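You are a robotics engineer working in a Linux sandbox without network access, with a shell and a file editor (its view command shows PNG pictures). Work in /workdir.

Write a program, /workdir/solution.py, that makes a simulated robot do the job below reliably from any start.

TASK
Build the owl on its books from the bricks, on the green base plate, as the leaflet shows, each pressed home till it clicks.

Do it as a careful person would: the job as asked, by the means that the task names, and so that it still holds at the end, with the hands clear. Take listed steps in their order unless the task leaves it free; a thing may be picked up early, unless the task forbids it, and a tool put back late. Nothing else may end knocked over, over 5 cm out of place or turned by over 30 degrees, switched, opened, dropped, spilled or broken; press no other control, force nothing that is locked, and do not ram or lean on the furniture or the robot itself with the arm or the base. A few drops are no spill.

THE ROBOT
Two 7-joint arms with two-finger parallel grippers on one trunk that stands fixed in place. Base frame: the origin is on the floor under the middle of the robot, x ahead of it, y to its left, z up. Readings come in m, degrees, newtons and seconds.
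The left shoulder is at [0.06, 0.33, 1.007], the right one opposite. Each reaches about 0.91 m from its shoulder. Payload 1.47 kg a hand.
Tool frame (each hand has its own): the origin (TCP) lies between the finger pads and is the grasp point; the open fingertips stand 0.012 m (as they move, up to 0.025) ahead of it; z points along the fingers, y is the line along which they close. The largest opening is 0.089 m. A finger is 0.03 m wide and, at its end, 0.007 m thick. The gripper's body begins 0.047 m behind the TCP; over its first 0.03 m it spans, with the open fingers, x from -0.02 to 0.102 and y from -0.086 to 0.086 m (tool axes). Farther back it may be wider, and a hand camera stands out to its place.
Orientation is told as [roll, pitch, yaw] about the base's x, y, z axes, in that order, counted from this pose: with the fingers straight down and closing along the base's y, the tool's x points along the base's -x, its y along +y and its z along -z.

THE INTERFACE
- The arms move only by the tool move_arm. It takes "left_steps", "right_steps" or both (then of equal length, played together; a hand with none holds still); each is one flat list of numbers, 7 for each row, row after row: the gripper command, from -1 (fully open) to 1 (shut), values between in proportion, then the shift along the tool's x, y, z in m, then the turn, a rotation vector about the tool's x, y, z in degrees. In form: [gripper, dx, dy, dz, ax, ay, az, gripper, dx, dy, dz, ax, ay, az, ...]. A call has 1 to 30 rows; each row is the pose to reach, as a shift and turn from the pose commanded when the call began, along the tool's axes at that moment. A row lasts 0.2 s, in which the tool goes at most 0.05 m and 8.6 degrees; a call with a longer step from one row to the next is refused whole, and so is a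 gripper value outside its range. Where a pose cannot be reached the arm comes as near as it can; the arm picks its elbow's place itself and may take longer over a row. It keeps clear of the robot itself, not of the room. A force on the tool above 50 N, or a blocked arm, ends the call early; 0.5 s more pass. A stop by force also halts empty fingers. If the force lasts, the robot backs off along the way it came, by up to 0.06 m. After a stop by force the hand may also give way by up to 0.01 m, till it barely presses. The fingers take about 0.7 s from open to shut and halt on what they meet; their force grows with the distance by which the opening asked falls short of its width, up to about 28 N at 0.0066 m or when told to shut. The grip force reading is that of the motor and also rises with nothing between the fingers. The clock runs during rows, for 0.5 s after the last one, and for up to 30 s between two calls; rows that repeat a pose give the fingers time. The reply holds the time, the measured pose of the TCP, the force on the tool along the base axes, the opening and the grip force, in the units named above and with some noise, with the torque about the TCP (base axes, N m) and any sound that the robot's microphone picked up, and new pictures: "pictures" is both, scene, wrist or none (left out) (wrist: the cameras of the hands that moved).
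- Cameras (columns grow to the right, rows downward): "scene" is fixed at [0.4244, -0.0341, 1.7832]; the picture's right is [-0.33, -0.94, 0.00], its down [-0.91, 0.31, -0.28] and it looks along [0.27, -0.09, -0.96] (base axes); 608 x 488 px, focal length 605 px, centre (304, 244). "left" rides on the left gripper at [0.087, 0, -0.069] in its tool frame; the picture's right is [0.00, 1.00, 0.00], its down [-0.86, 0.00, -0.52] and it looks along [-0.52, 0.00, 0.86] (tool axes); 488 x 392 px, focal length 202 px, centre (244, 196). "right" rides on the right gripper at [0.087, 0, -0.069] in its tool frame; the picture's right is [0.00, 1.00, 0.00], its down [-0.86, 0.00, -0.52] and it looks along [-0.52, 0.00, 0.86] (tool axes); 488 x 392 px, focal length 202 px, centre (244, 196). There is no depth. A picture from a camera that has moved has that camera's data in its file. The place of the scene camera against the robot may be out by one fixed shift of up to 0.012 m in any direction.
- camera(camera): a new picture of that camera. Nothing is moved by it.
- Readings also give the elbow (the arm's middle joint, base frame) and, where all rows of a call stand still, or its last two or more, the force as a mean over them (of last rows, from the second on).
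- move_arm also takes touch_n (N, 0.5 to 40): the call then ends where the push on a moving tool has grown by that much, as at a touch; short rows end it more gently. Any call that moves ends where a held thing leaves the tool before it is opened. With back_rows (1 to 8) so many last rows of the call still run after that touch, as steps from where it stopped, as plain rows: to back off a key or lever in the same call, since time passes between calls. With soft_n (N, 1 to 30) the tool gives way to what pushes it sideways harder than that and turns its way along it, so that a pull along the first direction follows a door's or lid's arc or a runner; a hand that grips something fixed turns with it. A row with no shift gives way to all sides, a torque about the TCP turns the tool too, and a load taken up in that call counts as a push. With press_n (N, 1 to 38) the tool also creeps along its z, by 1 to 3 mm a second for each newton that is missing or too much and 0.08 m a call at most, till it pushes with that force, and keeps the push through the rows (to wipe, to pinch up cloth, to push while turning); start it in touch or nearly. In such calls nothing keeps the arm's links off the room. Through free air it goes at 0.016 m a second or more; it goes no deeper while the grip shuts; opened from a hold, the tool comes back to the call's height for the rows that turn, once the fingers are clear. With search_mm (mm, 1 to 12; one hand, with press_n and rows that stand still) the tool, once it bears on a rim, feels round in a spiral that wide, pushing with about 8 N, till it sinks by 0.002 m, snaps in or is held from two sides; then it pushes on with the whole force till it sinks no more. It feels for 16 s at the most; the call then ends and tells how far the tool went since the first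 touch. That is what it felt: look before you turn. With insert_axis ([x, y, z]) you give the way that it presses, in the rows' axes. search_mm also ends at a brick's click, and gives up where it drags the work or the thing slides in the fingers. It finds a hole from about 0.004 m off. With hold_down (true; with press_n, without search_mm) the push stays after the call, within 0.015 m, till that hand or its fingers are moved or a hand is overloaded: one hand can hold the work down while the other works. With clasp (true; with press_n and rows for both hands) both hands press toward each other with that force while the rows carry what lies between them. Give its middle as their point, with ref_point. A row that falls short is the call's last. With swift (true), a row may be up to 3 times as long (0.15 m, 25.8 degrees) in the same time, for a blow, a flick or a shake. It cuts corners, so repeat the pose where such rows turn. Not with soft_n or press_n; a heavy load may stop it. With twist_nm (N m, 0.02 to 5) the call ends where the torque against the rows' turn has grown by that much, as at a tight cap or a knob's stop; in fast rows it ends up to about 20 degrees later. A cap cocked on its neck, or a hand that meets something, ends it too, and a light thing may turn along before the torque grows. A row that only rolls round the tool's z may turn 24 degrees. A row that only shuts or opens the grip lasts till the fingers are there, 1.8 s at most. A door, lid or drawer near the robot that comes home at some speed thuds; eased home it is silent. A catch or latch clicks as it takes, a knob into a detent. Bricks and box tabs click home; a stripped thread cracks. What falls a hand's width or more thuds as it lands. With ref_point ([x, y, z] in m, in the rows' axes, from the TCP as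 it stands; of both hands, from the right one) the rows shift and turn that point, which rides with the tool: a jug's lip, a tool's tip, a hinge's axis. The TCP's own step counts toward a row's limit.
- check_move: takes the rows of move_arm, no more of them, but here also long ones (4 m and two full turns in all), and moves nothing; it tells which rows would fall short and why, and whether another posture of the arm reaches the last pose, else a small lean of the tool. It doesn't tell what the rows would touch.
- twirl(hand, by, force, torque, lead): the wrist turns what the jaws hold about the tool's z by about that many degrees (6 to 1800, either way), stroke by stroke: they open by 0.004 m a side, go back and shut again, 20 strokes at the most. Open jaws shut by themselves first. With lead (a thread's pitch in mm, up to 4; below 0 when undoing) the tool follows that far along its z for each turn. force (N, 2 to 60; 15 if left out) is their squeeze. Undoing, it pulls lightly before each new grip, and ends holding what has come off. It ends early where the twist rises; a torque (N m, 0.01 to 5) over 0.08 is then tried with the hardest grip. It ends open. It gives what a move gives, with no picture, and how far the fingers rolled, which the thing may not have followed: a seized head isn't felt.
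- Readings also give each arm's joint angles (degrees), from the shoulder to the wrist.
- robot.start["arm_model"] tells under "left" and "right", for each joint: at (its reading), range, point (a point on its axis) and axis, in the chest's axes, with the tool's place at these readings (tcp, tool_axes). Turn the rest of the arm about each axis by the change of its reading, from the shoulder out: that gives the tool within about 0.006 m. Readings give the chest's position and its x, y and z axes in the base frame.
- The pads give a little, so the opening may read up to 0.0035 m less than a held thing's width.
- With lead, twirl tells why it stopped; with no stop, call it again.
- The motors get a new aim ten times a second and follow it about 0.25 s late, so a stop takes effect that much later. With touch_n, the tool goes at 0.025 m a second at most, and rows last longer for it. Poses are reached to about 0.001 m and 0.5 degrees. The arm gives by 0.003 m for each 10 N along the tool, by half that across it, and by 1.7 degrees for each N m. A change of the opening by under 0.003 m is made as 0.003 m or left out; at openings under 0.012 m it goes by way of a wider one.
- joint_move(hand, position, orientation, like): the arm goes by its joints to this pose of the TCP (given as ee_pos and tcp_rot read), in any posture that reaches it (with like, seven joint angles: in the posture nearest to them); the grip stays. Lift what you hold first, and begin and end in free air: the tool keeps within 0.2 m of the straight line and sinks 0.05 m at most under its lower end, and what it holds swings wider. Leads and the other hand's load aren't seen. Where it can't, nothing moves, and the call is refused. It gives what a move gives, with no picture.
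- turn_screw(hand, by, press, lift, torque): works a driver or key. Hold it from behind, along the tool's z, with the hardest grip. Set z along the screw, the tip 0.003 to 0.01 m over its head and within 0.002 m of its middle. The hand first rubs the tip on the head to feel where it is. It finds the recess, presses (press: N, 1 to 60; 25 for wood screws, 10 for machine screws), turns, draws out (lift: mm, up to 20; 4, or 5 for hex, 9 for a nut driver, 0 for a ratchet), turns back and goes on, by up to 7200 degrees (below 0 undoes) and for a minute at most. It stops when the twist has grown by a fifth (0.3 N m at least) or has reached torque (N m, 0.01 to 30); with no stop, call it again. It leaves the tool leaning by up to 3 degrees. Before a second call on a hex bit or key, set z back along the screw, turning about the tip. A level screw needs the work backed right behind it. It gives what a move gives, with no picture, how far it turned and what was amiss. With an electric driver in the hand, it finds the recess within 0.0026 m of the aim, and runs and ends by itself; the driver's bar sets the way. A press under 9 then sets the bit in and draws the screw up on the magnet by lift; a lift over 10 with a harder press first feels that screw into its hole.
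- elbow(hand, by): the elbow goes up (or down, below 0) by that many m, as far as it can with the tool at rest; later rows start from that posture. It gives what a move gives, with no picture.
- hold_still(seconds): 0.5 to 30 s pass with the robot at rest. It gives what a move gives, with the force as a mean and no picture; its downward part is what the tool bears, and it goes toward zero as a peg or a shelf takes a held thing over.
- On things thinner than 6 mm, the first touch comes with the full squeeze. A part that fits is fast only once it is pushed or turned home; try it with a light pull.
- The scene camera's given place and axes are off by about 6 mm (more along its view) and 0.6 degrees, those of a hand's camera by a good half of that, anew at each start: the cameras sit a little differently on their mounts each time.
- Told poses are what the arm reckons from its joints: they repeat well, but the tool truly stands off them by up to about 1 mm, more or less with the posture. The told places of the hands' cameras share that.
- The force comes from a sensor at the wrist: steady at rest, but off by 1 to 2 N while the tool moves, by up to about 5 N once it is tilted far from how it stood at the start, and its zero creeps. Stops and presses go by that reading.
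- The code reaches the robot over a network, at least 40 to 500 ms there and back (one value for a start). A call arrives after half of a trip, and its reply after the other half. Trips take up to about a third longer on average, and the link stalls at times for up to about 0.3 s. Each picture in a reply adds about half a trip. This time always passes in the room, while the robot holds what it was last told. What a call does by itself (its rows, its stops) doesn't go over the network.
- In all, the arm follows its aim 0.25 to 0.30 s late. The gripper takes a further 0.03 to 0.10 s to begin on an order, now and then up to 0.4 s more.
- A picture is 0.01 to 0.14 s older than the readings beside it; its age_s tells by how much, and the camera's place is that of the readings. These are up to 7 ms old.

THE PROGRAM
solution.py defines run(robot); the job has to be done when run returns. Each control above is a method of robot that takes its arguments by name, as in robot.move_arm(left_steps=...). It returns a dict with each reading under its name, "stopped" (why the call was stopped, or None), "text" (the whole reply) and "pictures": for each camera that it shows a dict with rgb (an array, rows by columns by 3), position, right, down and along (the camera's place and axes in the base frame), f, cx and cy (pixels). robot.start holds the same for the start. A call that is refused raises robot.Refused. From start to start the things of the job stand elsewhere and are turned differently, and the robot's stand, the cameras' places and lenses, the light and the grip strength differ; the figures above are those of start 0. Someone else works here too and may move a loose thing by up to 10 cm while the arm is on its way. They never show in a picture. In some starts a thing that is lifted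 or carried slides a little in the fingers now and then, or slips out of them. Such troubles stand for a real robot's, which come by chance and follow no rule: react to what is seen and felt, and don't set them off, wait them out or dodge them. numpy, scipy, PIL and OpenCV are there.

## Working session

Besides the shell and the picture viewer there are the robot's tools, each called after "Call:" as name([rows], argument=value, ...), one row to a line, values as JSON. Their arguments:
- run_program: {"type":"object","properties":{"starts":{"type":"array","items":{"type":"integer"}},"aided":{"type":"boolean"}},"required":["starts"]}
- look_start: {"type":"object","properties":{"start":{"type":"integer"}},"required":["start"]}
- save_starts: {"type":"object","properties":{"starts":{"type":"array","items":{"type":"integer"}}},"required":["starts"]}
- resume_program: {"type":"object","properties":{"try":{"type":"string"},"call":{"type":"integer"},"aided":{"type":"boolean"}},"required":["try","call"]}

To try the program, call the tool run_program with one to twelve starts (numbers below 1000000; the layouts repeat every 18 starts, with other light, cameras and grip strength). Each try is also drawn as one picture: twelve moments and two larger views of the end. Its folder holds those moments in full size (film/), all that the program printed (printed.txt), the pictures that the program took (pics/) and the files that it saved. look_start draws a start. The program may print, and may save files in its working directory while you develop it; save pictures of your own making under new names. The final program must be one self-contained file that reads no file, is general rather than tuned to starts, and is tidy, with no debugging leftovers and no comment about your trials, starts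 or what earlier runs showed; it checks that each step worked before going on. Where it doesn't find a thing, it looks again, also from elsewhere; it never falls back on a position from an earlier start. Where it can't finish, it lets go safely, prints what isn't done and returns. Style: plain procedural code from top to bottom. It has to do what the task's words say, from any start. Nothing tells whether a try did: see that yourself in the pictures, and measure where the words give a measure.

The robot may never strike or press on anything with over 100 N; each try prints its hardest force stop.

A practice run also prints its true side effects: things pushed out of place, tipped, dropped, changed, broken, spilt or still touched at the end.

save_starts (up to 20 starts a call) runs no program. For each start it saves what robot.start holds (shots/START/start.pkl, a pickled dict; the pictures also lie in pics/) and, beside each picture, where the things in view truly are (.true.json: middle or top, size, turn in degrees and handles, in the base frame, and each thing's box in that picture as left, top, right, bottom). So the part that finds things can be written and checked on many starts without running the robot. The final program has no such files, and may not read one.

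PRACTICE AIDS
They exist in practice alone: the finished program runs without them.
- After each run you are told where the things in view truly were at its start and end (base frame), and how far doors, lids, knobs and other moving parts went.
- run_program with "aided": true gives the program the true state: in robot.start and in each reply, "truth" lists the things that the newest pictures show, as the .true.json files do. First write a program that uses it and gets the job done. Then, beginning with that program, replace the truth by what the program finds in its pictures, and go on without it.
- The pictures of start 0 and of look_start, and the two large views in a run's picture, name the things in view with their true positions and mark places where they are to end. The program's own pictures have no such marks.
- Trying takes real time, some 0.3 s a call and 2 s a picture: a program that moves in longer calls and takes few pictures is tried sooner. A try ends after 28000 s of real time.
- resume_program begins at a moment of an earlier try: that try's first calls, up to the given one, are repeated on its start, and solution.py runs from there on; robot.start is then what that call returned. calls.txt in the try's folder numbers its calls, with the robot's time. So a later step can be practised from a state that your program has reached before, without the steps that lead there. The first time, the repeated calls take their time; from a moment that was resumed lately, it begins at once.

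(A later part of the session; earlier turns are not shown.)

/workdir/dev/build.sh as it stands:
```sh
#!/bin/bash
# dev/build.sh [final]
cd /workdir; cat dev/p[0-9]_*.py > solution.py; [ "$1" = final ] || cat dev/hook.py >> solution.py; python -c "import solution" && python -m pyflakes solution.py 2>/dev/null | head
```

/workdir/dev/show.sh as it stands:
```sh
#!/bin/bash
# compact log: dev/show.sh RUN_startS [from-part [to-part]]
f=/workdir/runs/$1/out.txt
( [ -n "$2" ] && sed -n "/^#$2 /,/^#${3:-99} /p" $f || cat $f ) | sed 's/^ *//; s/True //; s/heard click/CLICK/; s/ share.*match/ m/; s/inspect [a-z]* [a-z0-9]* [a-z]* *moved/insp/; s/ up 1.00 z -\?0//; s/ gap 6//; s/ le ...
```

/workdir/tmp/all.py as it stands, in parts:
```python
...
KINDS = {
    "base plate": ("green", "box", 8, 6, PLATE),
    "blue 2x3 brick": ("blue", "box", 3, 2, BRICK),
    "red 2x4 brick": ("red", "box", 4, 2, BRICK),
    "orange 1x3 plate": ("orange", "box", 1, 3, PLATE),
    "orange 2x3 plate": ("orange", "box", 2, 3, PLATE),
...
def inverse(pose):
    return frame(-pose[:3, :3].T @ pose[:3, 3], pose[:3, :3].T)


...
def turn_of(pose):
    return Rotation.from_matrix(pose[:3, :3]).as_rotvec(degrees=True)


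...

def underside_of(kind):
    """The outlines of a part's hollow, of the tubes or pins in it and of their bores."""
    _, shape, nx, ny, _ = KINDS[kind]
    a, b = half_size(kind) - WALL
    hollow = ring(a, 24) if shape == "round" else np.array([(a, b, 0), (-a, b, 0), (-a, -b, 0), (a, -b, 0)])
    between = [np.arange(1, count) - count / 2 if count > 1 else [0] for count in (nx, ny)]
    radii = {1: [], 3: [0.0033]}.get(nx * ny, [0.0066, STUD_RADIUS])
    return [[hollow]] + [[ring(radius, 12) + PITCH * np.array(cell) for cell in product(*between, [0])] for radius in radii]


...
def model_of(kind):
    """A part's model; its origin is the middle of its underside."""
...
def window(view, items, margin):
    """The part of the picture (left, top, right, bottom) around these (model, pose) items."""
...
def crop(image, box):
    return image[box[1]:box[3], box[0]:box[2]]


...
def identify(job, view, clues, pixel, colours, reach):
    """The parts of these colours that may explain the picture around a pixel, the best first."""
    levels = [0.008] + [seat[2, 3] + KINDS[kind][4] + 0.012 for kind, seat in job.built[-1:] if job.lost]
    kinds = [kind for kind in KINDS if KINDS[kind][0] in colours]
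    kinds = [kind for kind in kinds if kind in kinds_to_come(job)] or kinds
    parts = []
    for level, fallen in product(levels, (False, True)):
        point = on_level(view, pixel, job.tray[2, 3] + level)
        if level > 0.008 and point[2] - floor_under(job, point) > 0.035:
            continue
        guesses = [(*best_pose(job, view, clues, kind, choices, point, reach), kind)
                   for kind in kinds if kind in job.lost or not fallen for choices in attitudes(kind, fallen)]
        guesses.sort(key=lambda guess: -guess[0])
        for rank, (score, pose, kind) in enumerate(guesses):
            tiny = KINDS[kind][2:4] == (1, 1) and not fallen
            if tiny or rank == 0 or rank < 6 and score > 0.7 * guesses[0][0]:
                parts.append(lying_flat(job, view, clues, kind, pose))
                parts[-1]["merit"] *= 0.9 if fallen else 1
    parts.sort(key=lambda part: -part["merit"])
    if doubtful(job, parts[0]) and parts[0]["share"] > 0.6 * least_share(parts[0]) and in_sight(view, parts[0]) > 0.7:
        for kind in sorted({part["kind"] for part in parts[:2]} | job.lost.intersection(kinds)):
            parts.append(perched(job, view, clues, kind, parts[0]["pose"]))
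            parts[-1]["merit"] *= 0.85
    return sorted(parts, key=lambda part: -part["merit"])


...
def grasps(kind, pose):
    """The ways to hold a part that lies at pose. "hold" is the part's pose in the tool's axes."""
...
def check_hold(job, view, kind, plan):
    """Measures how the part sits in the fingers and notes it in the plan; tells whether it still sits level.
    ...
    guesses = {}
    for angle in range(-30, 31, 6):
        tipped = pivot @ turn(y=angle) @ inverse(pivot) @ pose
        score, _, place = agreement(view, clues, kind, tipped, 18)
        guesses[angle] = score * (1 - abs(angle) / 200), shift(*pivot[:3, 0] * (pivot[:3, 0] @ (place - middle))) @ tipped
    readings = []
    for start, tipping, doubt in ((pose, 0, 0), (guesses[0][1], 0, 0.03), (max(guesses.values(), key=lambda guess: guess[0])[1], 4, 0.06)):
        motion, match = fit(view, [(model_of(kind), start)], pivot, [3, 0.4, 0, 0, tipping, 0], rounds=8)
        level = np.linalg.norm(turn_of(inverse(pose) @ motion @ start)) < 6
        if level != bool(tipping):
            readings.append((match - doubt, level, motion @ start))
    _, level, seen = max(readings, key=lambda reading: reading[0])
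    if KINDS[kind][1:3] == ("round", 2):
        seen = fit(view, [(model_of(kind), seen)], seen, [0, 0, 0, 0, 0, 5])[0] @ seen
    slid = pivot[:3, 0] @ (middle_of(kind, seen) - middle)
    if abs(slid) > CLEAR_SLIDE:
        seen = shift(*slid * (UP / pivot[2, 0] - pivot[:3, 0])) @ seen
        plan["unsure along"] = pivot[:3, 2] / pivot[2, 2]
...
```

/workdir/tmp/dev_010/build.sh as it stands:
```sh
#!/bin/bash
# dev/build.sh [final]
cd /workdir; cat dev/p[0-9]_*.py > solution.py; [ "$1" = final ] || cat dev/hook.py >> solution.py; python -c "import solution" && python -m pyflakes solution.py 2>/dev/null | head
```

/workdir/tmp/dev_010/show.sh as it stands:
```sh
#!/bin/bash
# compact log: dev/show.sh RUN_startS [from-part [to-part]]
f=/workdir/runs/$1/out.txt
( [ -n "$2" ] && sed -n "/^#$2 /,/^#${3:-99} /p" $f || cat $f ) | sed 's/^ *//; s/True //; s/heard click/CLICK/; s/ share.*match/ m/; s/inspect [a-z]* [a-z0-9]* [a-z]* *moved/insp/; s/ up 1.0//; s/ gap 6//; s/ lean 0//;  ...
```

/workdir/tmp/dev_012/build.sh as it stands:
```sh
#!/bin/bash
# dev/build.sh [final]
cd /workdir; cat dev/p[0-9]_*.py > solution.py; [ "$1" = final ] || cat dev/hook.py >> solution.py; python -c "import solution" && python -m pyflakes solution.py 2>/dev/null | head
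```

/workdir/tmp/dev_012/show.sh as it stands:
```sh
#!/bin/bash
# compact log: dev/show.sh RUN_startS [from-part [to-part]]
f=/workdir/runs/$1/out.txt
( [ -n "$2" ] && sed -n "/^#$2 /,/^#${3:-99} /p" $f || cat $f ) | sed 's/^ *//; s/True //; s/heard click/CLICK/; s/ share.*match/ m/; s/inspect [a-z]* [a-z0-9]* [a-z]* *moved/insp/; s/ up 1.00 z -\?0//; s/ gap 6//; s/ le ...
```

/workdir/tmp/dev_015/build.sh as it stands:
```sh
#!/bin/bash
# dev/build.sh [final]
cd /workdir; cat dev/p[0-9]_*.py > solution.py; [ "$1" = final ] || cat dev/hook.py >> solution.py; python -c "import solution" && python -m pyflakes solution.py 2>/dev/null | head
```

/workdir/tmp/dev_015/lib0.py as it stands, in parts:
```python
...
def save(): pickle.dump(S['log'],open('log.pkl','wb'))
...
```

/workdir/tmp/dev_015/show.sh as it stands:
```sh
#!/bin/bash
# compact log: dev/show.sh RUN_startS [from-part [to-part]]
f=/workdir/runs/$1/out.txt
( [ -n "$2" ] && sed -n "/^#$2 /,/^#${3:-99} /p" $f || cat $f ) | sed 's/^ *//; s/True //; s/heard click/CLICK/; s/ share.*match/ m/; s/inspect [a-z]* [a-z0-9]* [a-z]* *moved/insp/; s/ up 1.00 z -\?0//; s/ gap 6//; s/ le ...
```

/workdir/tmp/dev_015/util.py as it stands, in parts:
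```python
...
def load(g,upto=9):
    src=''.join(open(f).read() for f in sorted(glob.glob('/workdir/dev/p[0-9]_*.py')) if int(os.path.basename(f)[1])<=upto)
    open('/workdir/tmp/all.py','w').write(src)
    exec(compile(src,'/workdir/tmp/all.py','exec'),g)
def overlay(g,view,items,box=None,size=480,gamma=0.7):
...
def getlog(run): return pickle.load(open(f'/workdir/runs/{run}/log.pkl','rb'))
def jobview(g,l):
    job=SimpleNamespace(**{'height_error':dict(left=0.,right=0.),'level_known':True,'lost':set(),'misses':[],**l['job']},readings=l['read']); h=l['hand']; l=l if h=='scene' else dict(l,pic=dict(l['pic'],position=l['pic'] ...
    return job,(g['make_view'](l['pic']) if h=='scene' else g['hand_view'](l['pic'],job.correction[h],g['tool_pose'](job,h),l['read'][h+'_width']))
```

Call:
resume_program(try="015_start103", call=527)

```text
start 103: the program ran to its end; ended at 1711 s after 222 calls; force stops 0; side effects: none; picture: runs/020_start103/film.png
truly, at the start (base frame, m): green base plate middle [0.564, -0.001, 0.759], turned -97.0 degrees; blue two-by-three brick middle [0.563, -0.23, 0.765], turned 95.0 degrees; blue two-by-three brick middle [0.517, -0.411, 0.765], turned 17.0 degrees; red two-by-four brick middle [0.499, 0.35, 0.765], turned -84.0 degrees; orange one-by-three building plate middle [0.435, 0.219, 0.759], turned -82.0 degrees; brown two-by-two building plate middle [0.688, -0.22, 0.759], turned 64.0 degrees; orange one-by-three building plate middle [0.43, 0.305, 0.759], turned -85.0 degrees; brown two-by-four brick middle [0.618, -0.146, 0.765], turned 162.0 degrees; brown two-by-two brick middle [0.496, -0.229, 0.765], turned 99.0 degrees; white two-by-two brick middle [0.483, -0.282, 0.765], turned -16.0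 degrees; brown two-by-two brick middle [0.55, -0.303, 0.765], turned 134.0 degrees; brown two-by-two sloped brick middle [0.561, 0.374, 0.765], turned -80.0 degrees; white two-by-two brick middle [0.554, -0.154, 0.765], turned -85.0 degrees; brown two-by-two sloped brick middle [0.502, 0.155, 0.765], turned 108.0 degrees; orange two-by-three building plate middle [0.632, 0.168, 0.759], turned 133.0 degrees; brown two-by-four building plate middle [0.507, 0.253, 0.759], turned -81.0 degrees
truly, at the end (base frame, m): green base plate middle [0.541, 0.005, 0.759], turned -104.0 degrees; blue two-by-three brick middle [0.547, 0.029, 0.771], turned 76.0 degrees; blue two-by-three brick middle [0.535, -0.018, 0.771], turned 76.0 degrees; red two-by-four brick middle [0.541, 0.005, 0.791], turned -104.0 degrees; orange one-by-three building plate middle [0.539, 0.031, 0.803], turned -14.0 degrees; orange one-by-three building plate middle [0.527, -0.016, 0.803], turned 166.0 degrees; brown two-by-four brick middle [0.541, 0.005, 0.816], turned -104.0 degrees; brown two-by-two brick middle [0.549, 0.037, 0.835], turned 76.0 degrees; white two-by-two brick middle [0.541, 0.005, 0.855], turned 76.0 degrees; brown two-by-two brick middle [0.533, -0.026, 0.835], turned 166.0 degrees; brown two-by-two sloped brick middle [0.533, -0.026, 0.855], turned -104.0 degrees; white two-by-two brick middle [0.541, 0.006, 0.835], turned -14.0 degrees; brown two-by-two sloped brick middle [0.549, 0.037, 0.855], turned 76.0 degrees; orange two-by-three building plate middle [0.533, 0.007, 0.868], turned -14.0 degrees; brown two-by-four building plate middle [0.541, 0.005, 0.874], turned -104.0 degrees; yellow round brick middle [0.537, -0.01, 0.887], turned -15.0 degrees
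```

```bash
cd /workdir && dev/show.sh $(ls runs | tail -1) | cut -c1-2500
```

```text
#18 brown round brick call 527 t 1 | pic 0 | insp 1.8 m 0.53 right tw 3 w 15 cost 0.8/0.8 at [0.459, 0.102] | take 15.7 [ 0. -0.7 0. ] 0.1 | pic 1 | hold 0.415 [-0.3 -0.4 -0.3] [ 0. 0. -0.] | sight 0.428 0.999 [ 0.2 -0.3 -0. 0. 0. -0.2] | push 2.833  [-0.4 0.7 6. ] 4 | push 4.675  6.0 4 | push 6.8  5.7 7 | push 8.5  5.7 9 | push 8.5  5.7 8 | push 3.0 [-0.7 0.4 5.7] [-0.2 0.5 5.7] 3 | push 4.95  5.7 4 | push 7.2  5.6 7 | push 9.0  5.6 9 | push 9.0  5.6 8 | pic 2 | TIPPED 0.429 [-0.2 0.4 0.8] [-0. -6.8 -0. ] | PUT_ASIDE  | CARRY_ASIDE  | pic 3 | insp 0.6 m 0.53 right tw 2 w 15 cost 0.8/0.8 at [0.471, 0.165] | take 15.7 [-0. 0.2 -0. ] 0.1 | pic 4 | TIPPED 0.444 [-0.4 -0.2 0.7] [-0. -6.7 -0. ] | PUT_ASIDE  | CARRY_ASIDE  | pic 5 | insp 1.2 m 0.52 right tw -2 w 15 cost 0.8/0.8 at [0.472, 0.164] | take 15.7 [0. 0.1 0. ] 0.0 | pic 6 | hold 0.432 [-0.4 -0.1 -0.4] [ 0. -0. 0.] | sight 0.419 0.992 [-0.1 -4. -0. 0. 0. -0.3] | push 2.833  [0.2 0.7 4.4] 2 | push 4.675  4.4 5 | push 6.8  4.4 6 | push 8.5  4.4 8 | push 8.5  4.4 8 | heard pop, click in press_in push | push 3.0 [-0.8 0.4 4.5] [0.4 0.3 4.2] 3 | push 4.95  4.2 4 | push 7.2  4.2 8 | heard pop in press_in push | push 9.0  4.2 8 | push 9.0  4.2 10 | CLICK | pic 7 | hold 0.437 [-0.2 -0.2 -0.2] [-0. 0. 0.] | sight 0.43 0.999 [-2.7 -3.6 -0. 0. 0. -2.5] | push 2.833  [0.2 0.4 4.3] 2 | push 4.675  4.2 4 | heard pop in press_in push | push 6.8  4.2 6 | push 8.5  4.2 8 | push 8.5  4.2 9 | CLICK | heard pop, click, pop in press_in push | push 3.0 [-0.1 0.5 4.2] [-0.7 0.9 4.1] 3 | push 4.95  4.0 6 | push 7.2  4.0 6 | push 9.0  4.0 9 | push 9.0  4.0 9 | pic 8 | TIPPED 0.463 [-1. -0.2 0.1] [-0. -7.1 -0. ] | PUT_ASIDE  | CARRY_ASIDE  | pic 9 | insp 1.1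 m 0.53 right tw 1 w 15 cost 0.8/0.8 at [0.454, 0.162] | take 15.7 [-0. -0.3 -0. ] 0.0 | pic 10 | TIPPED 0.401 [-1.5 0.1 -0.6] [ 0. -6.6 0. ] | PUT_ASIDE  | CARRY_ASIDE  | pic 11 | insp 1.9 m 0.53 right tw 1 w 15 cost 0.8/0.8 at [0.452, 0.165] | take 15.7 [-0. -0.7 0. ] 0.1 | pic 12 | TIPPED 0.433 [-1.3 -0.1 -0.4] [ 0. -6. 0.] | PUT_ASIDE  | CARRY_ASIDE  | pic 13 | insp 2.1 m 0.55 right tw -7 w 15 cost 0.8/0.8 at [0.455, 0.163] | take 15.7 [ 0. -0.3 0. ] -0.2 | pic 14 | hold 0.416 [-0.6 -0.2 -0.6] [ 0. -0. 0.] | sight 0.415 0.999 [ 0.1 -1.9 -0. 0. 0. -0.2] | push 2.833  [-0.3 -0.1 4.3] 3 | push 4.675  4.3 4 | push 6.8  4.3 7 | push 8.5  4.3 9 | push 8.5  4.3 10 | push 3.0 [-0.5 -0. 4.3] [-0.5 0.1 4.2] 3 | push 4.95  4.2 4 | push 7.2  4.2 7 | push 9.0  4.2 8 | push 9.0  4.2 8 
#19 brown round brick call 691 t 713 | pic 16 | insp 1.8 m 0.53 left tw 3 w 15 cost 1.4/1.5 at [0.411, 0.38] | take 15.7 [0. 0. 0.] 0.3 | pic 17 | hold 0.371 [-0.2 0.5 -0.2] [ 0. 0. -0.] | sight 0.469 1.0 [-0. 0.6 -0. 0. 0. -0.9] | push 2.833  [-0. -0.6 4.7] 3 | push 4.675  4.7 6 | push 6.8  4.7 6 | push 8.5  4.7 8 | push 8.5  4.7 8 | push 3.0 [-1.3 -0.7 4.6] [-0.7 -1. 4.6] 3 | push 4.95  4.4 4 | push 7.2  4.4 6 | push 9.0  4.4 9 | push 9.0  4.4 9 | pic 18 | hold 0.399 [-0.1 -0.1 -0.1] [-0. 0. -0.] | sight 0.497 1.0 [ 3.9 3.6 -0. 0. 0. 0.8] | push 2.833  [-0.4 0.6 2.8] 3 | push 4.675  1.4 4 | CLICK | push 6.8  0.6 7 | top brown 2x4 plate 0 | push 11.4  -0.6 11 | top brown round brick 0 | push 3.0 [-0. 0. -0.1] [ 0. 0.1 -0.2] 3 | top brown round brick 0 | push 3.0 [ 0.4 -0. -0.6] [ 0.6 0.2 -0.7] 3 | jm | 
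END built 20 unclicked 0 calls 749 t 948 | 
```

```bash
cd /workdir && cat > tmp/h.py <<'E'
import sys; sys.path.insert(0,'dev'); from util import *
load(globals()); g=globals()
np.set_printoptions(suppress=True,precision=1,linewidth=200)
_f=fit; ims=[]
def fit(view,items,*a,**k):
    r=_f(view,items,*a,**k); P=r[0]@items[0][1]; H=inverse(view['tool'])@P
    print('   ',round(float(r[1]),3),H[:3,3]*1e3,turn_of(H@inverse(hold)))
    ims.append(overlay(g,view,[(items[0][0],P)],size=200)); return r
kind='brown round brick'
for run,i in (('020_start103',4),('015_start103',46),('020_start103',17)):
    job,v=jobview(g,getlog(run)[i]); hold=[c for c in grasps(kind,np.eye(4)) if abs(c['cost']-0.8)<0.01][0]['hold']; print(run,i,hold[:3,3]*1e3)
    box=window(v,[(model_of(kind),v['tool']@hold)],12); ims.append(cv2.resize(np.uint8(255*(crop(v['rgb'],box)/255)**0.6),(200,200),interpolation=cv2.INTER_CUBIC))
    check_hold(job,v,kind,{'hold':hold})
from PIL import Image; Image.fromarray(np.vstack([np.hstack(ims[k:k+4]) for k in (0,4,8)])).save('tmp/m.png')
E
python tmp/h.py
```

```text
020_start103 4 [ 0.   0.  33.5]
    0.297 [ 0.4 -0.3 33.9] [-0. -0.  0.]
    0.299 [ 0.4 -0.2 33.9] [ 0. -0. -0.]
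    0.446 [-0.4 -0.2 34.2] [-0.  -6.3  0. ]
015_start103 46 [ 0.   0.  33.5]
    0.303 [-0.5 -0.  33. ] [0. 0. 0.]
    0.297 [-0.5  0.  33. ] [-0. -0.  0.]
    0.424 [-1.2  0.2 33.1] [ 0.  -5.6 -0. ]
020_start103 17 [ 0.   0.  33.5]
    -0.328 [-0.  -0.  33.5] [ 0.  0. -0.]
    0.276 [-2.9  0.6 30.8] [ 0.  0. -0.]
    0.318 [-3.2  0.5 30.7] [-0.  -3.4 -0. ]
```

View /workdir/tmp/m.png

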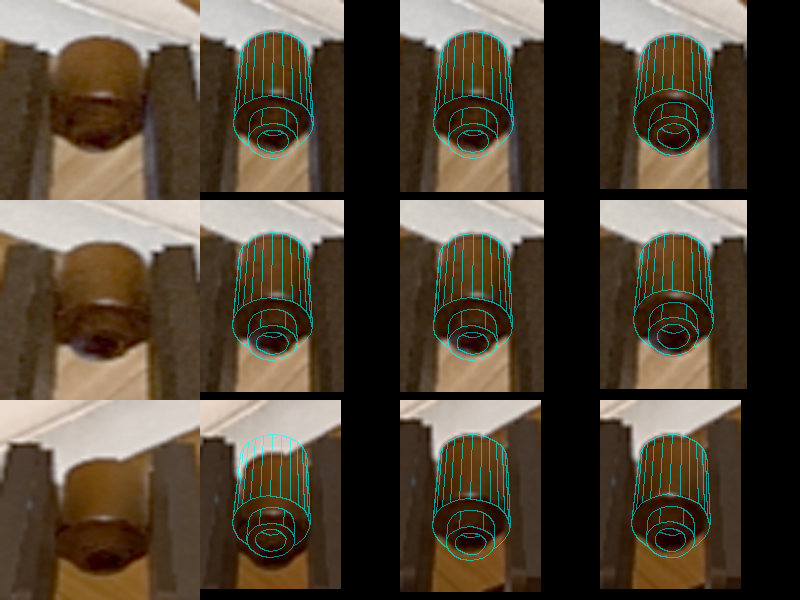

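```bash
cd /workdir && cat > tmp/e.py <<'E'
import sys; sys.path.insert(0,'dev'); from sub import *
sub('''motion @ start)) < 6
''','''motion @ start)) < (12 if is_tiny(kind) else 6)
''')
sub('''            tiny = KINDS[kind][2:4] == (1, 1) and not fallen
            if tiny or rank == 0 or rank < 6 and score > 0.7 * guesses[0][0]:
''','''            if rank == 0 or (rank < 6 and score > 0.7 * guesses[0][0]) or (is_tiny(kind) and not fallen):
''')
sub('''def underside_of(kind):''','''def is_tiny(kind):
    return KINDS[kind][2:4] == (1, 1)


def underside_of(kind):''')
E
python tmp/e.py; dev/build.sh; rm -rf tmp/dev_021; cp -r dev tmp/dev_021
cat > tmp/lint.py <<'E'
import ast,re,builtins,symtable,glob
src=''.join(open(f).read() for f in sorted(glob.glob('dev/p[0-9]_*.py'))); tree=ast.parse(src)
top=symtable.symtable(src,'s','exec'); defined={s.get_name() for s in top.get_symbols() if s.is_assigned() or s.is_imported() or s.is_namespace()}
used={n.id for n in ast.walk(tree) if isinstance(n,ast.Name) and isinstance(n.ctx,ast.Load)}
print('unused top',defined-used)
def walk(t):
    for s in t.get_symbols():
        if s.is_global() and s.get_name() not in defined and not hasattr(builtins,s.get_name()): print('undefined',t.get_name(),s.get_name())
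    for c in t.get_children(): walk(c)
walk(top)
for f in ast.walk(tree):
    if isinstance(f,ast.FunctionDef):
        ld={n.id for n in ast.walk(f) if isinstance(n,ast.Name) and isinstance(n.ctx,ast.Load)}
        st={n.id for n in ast.walk(f) if isinstance(n,ast.Name) and isinstance(n.ctx,ast.Store)}|{a.arg for a in f.args.args}
        if st-ld-{'_'}: print('unused in',f.name,st-ld-{'_'})
L=src.splitlines(); print(len(L),'lines; over 120:',sum(len(l)>120 for l in L),'max',max(map(len,L)))
E
python tmp/lint.py
```

```text
unused top {'run'}
unused in check_hold {'job'}
1880 lines; over 120: 29 max 139
```

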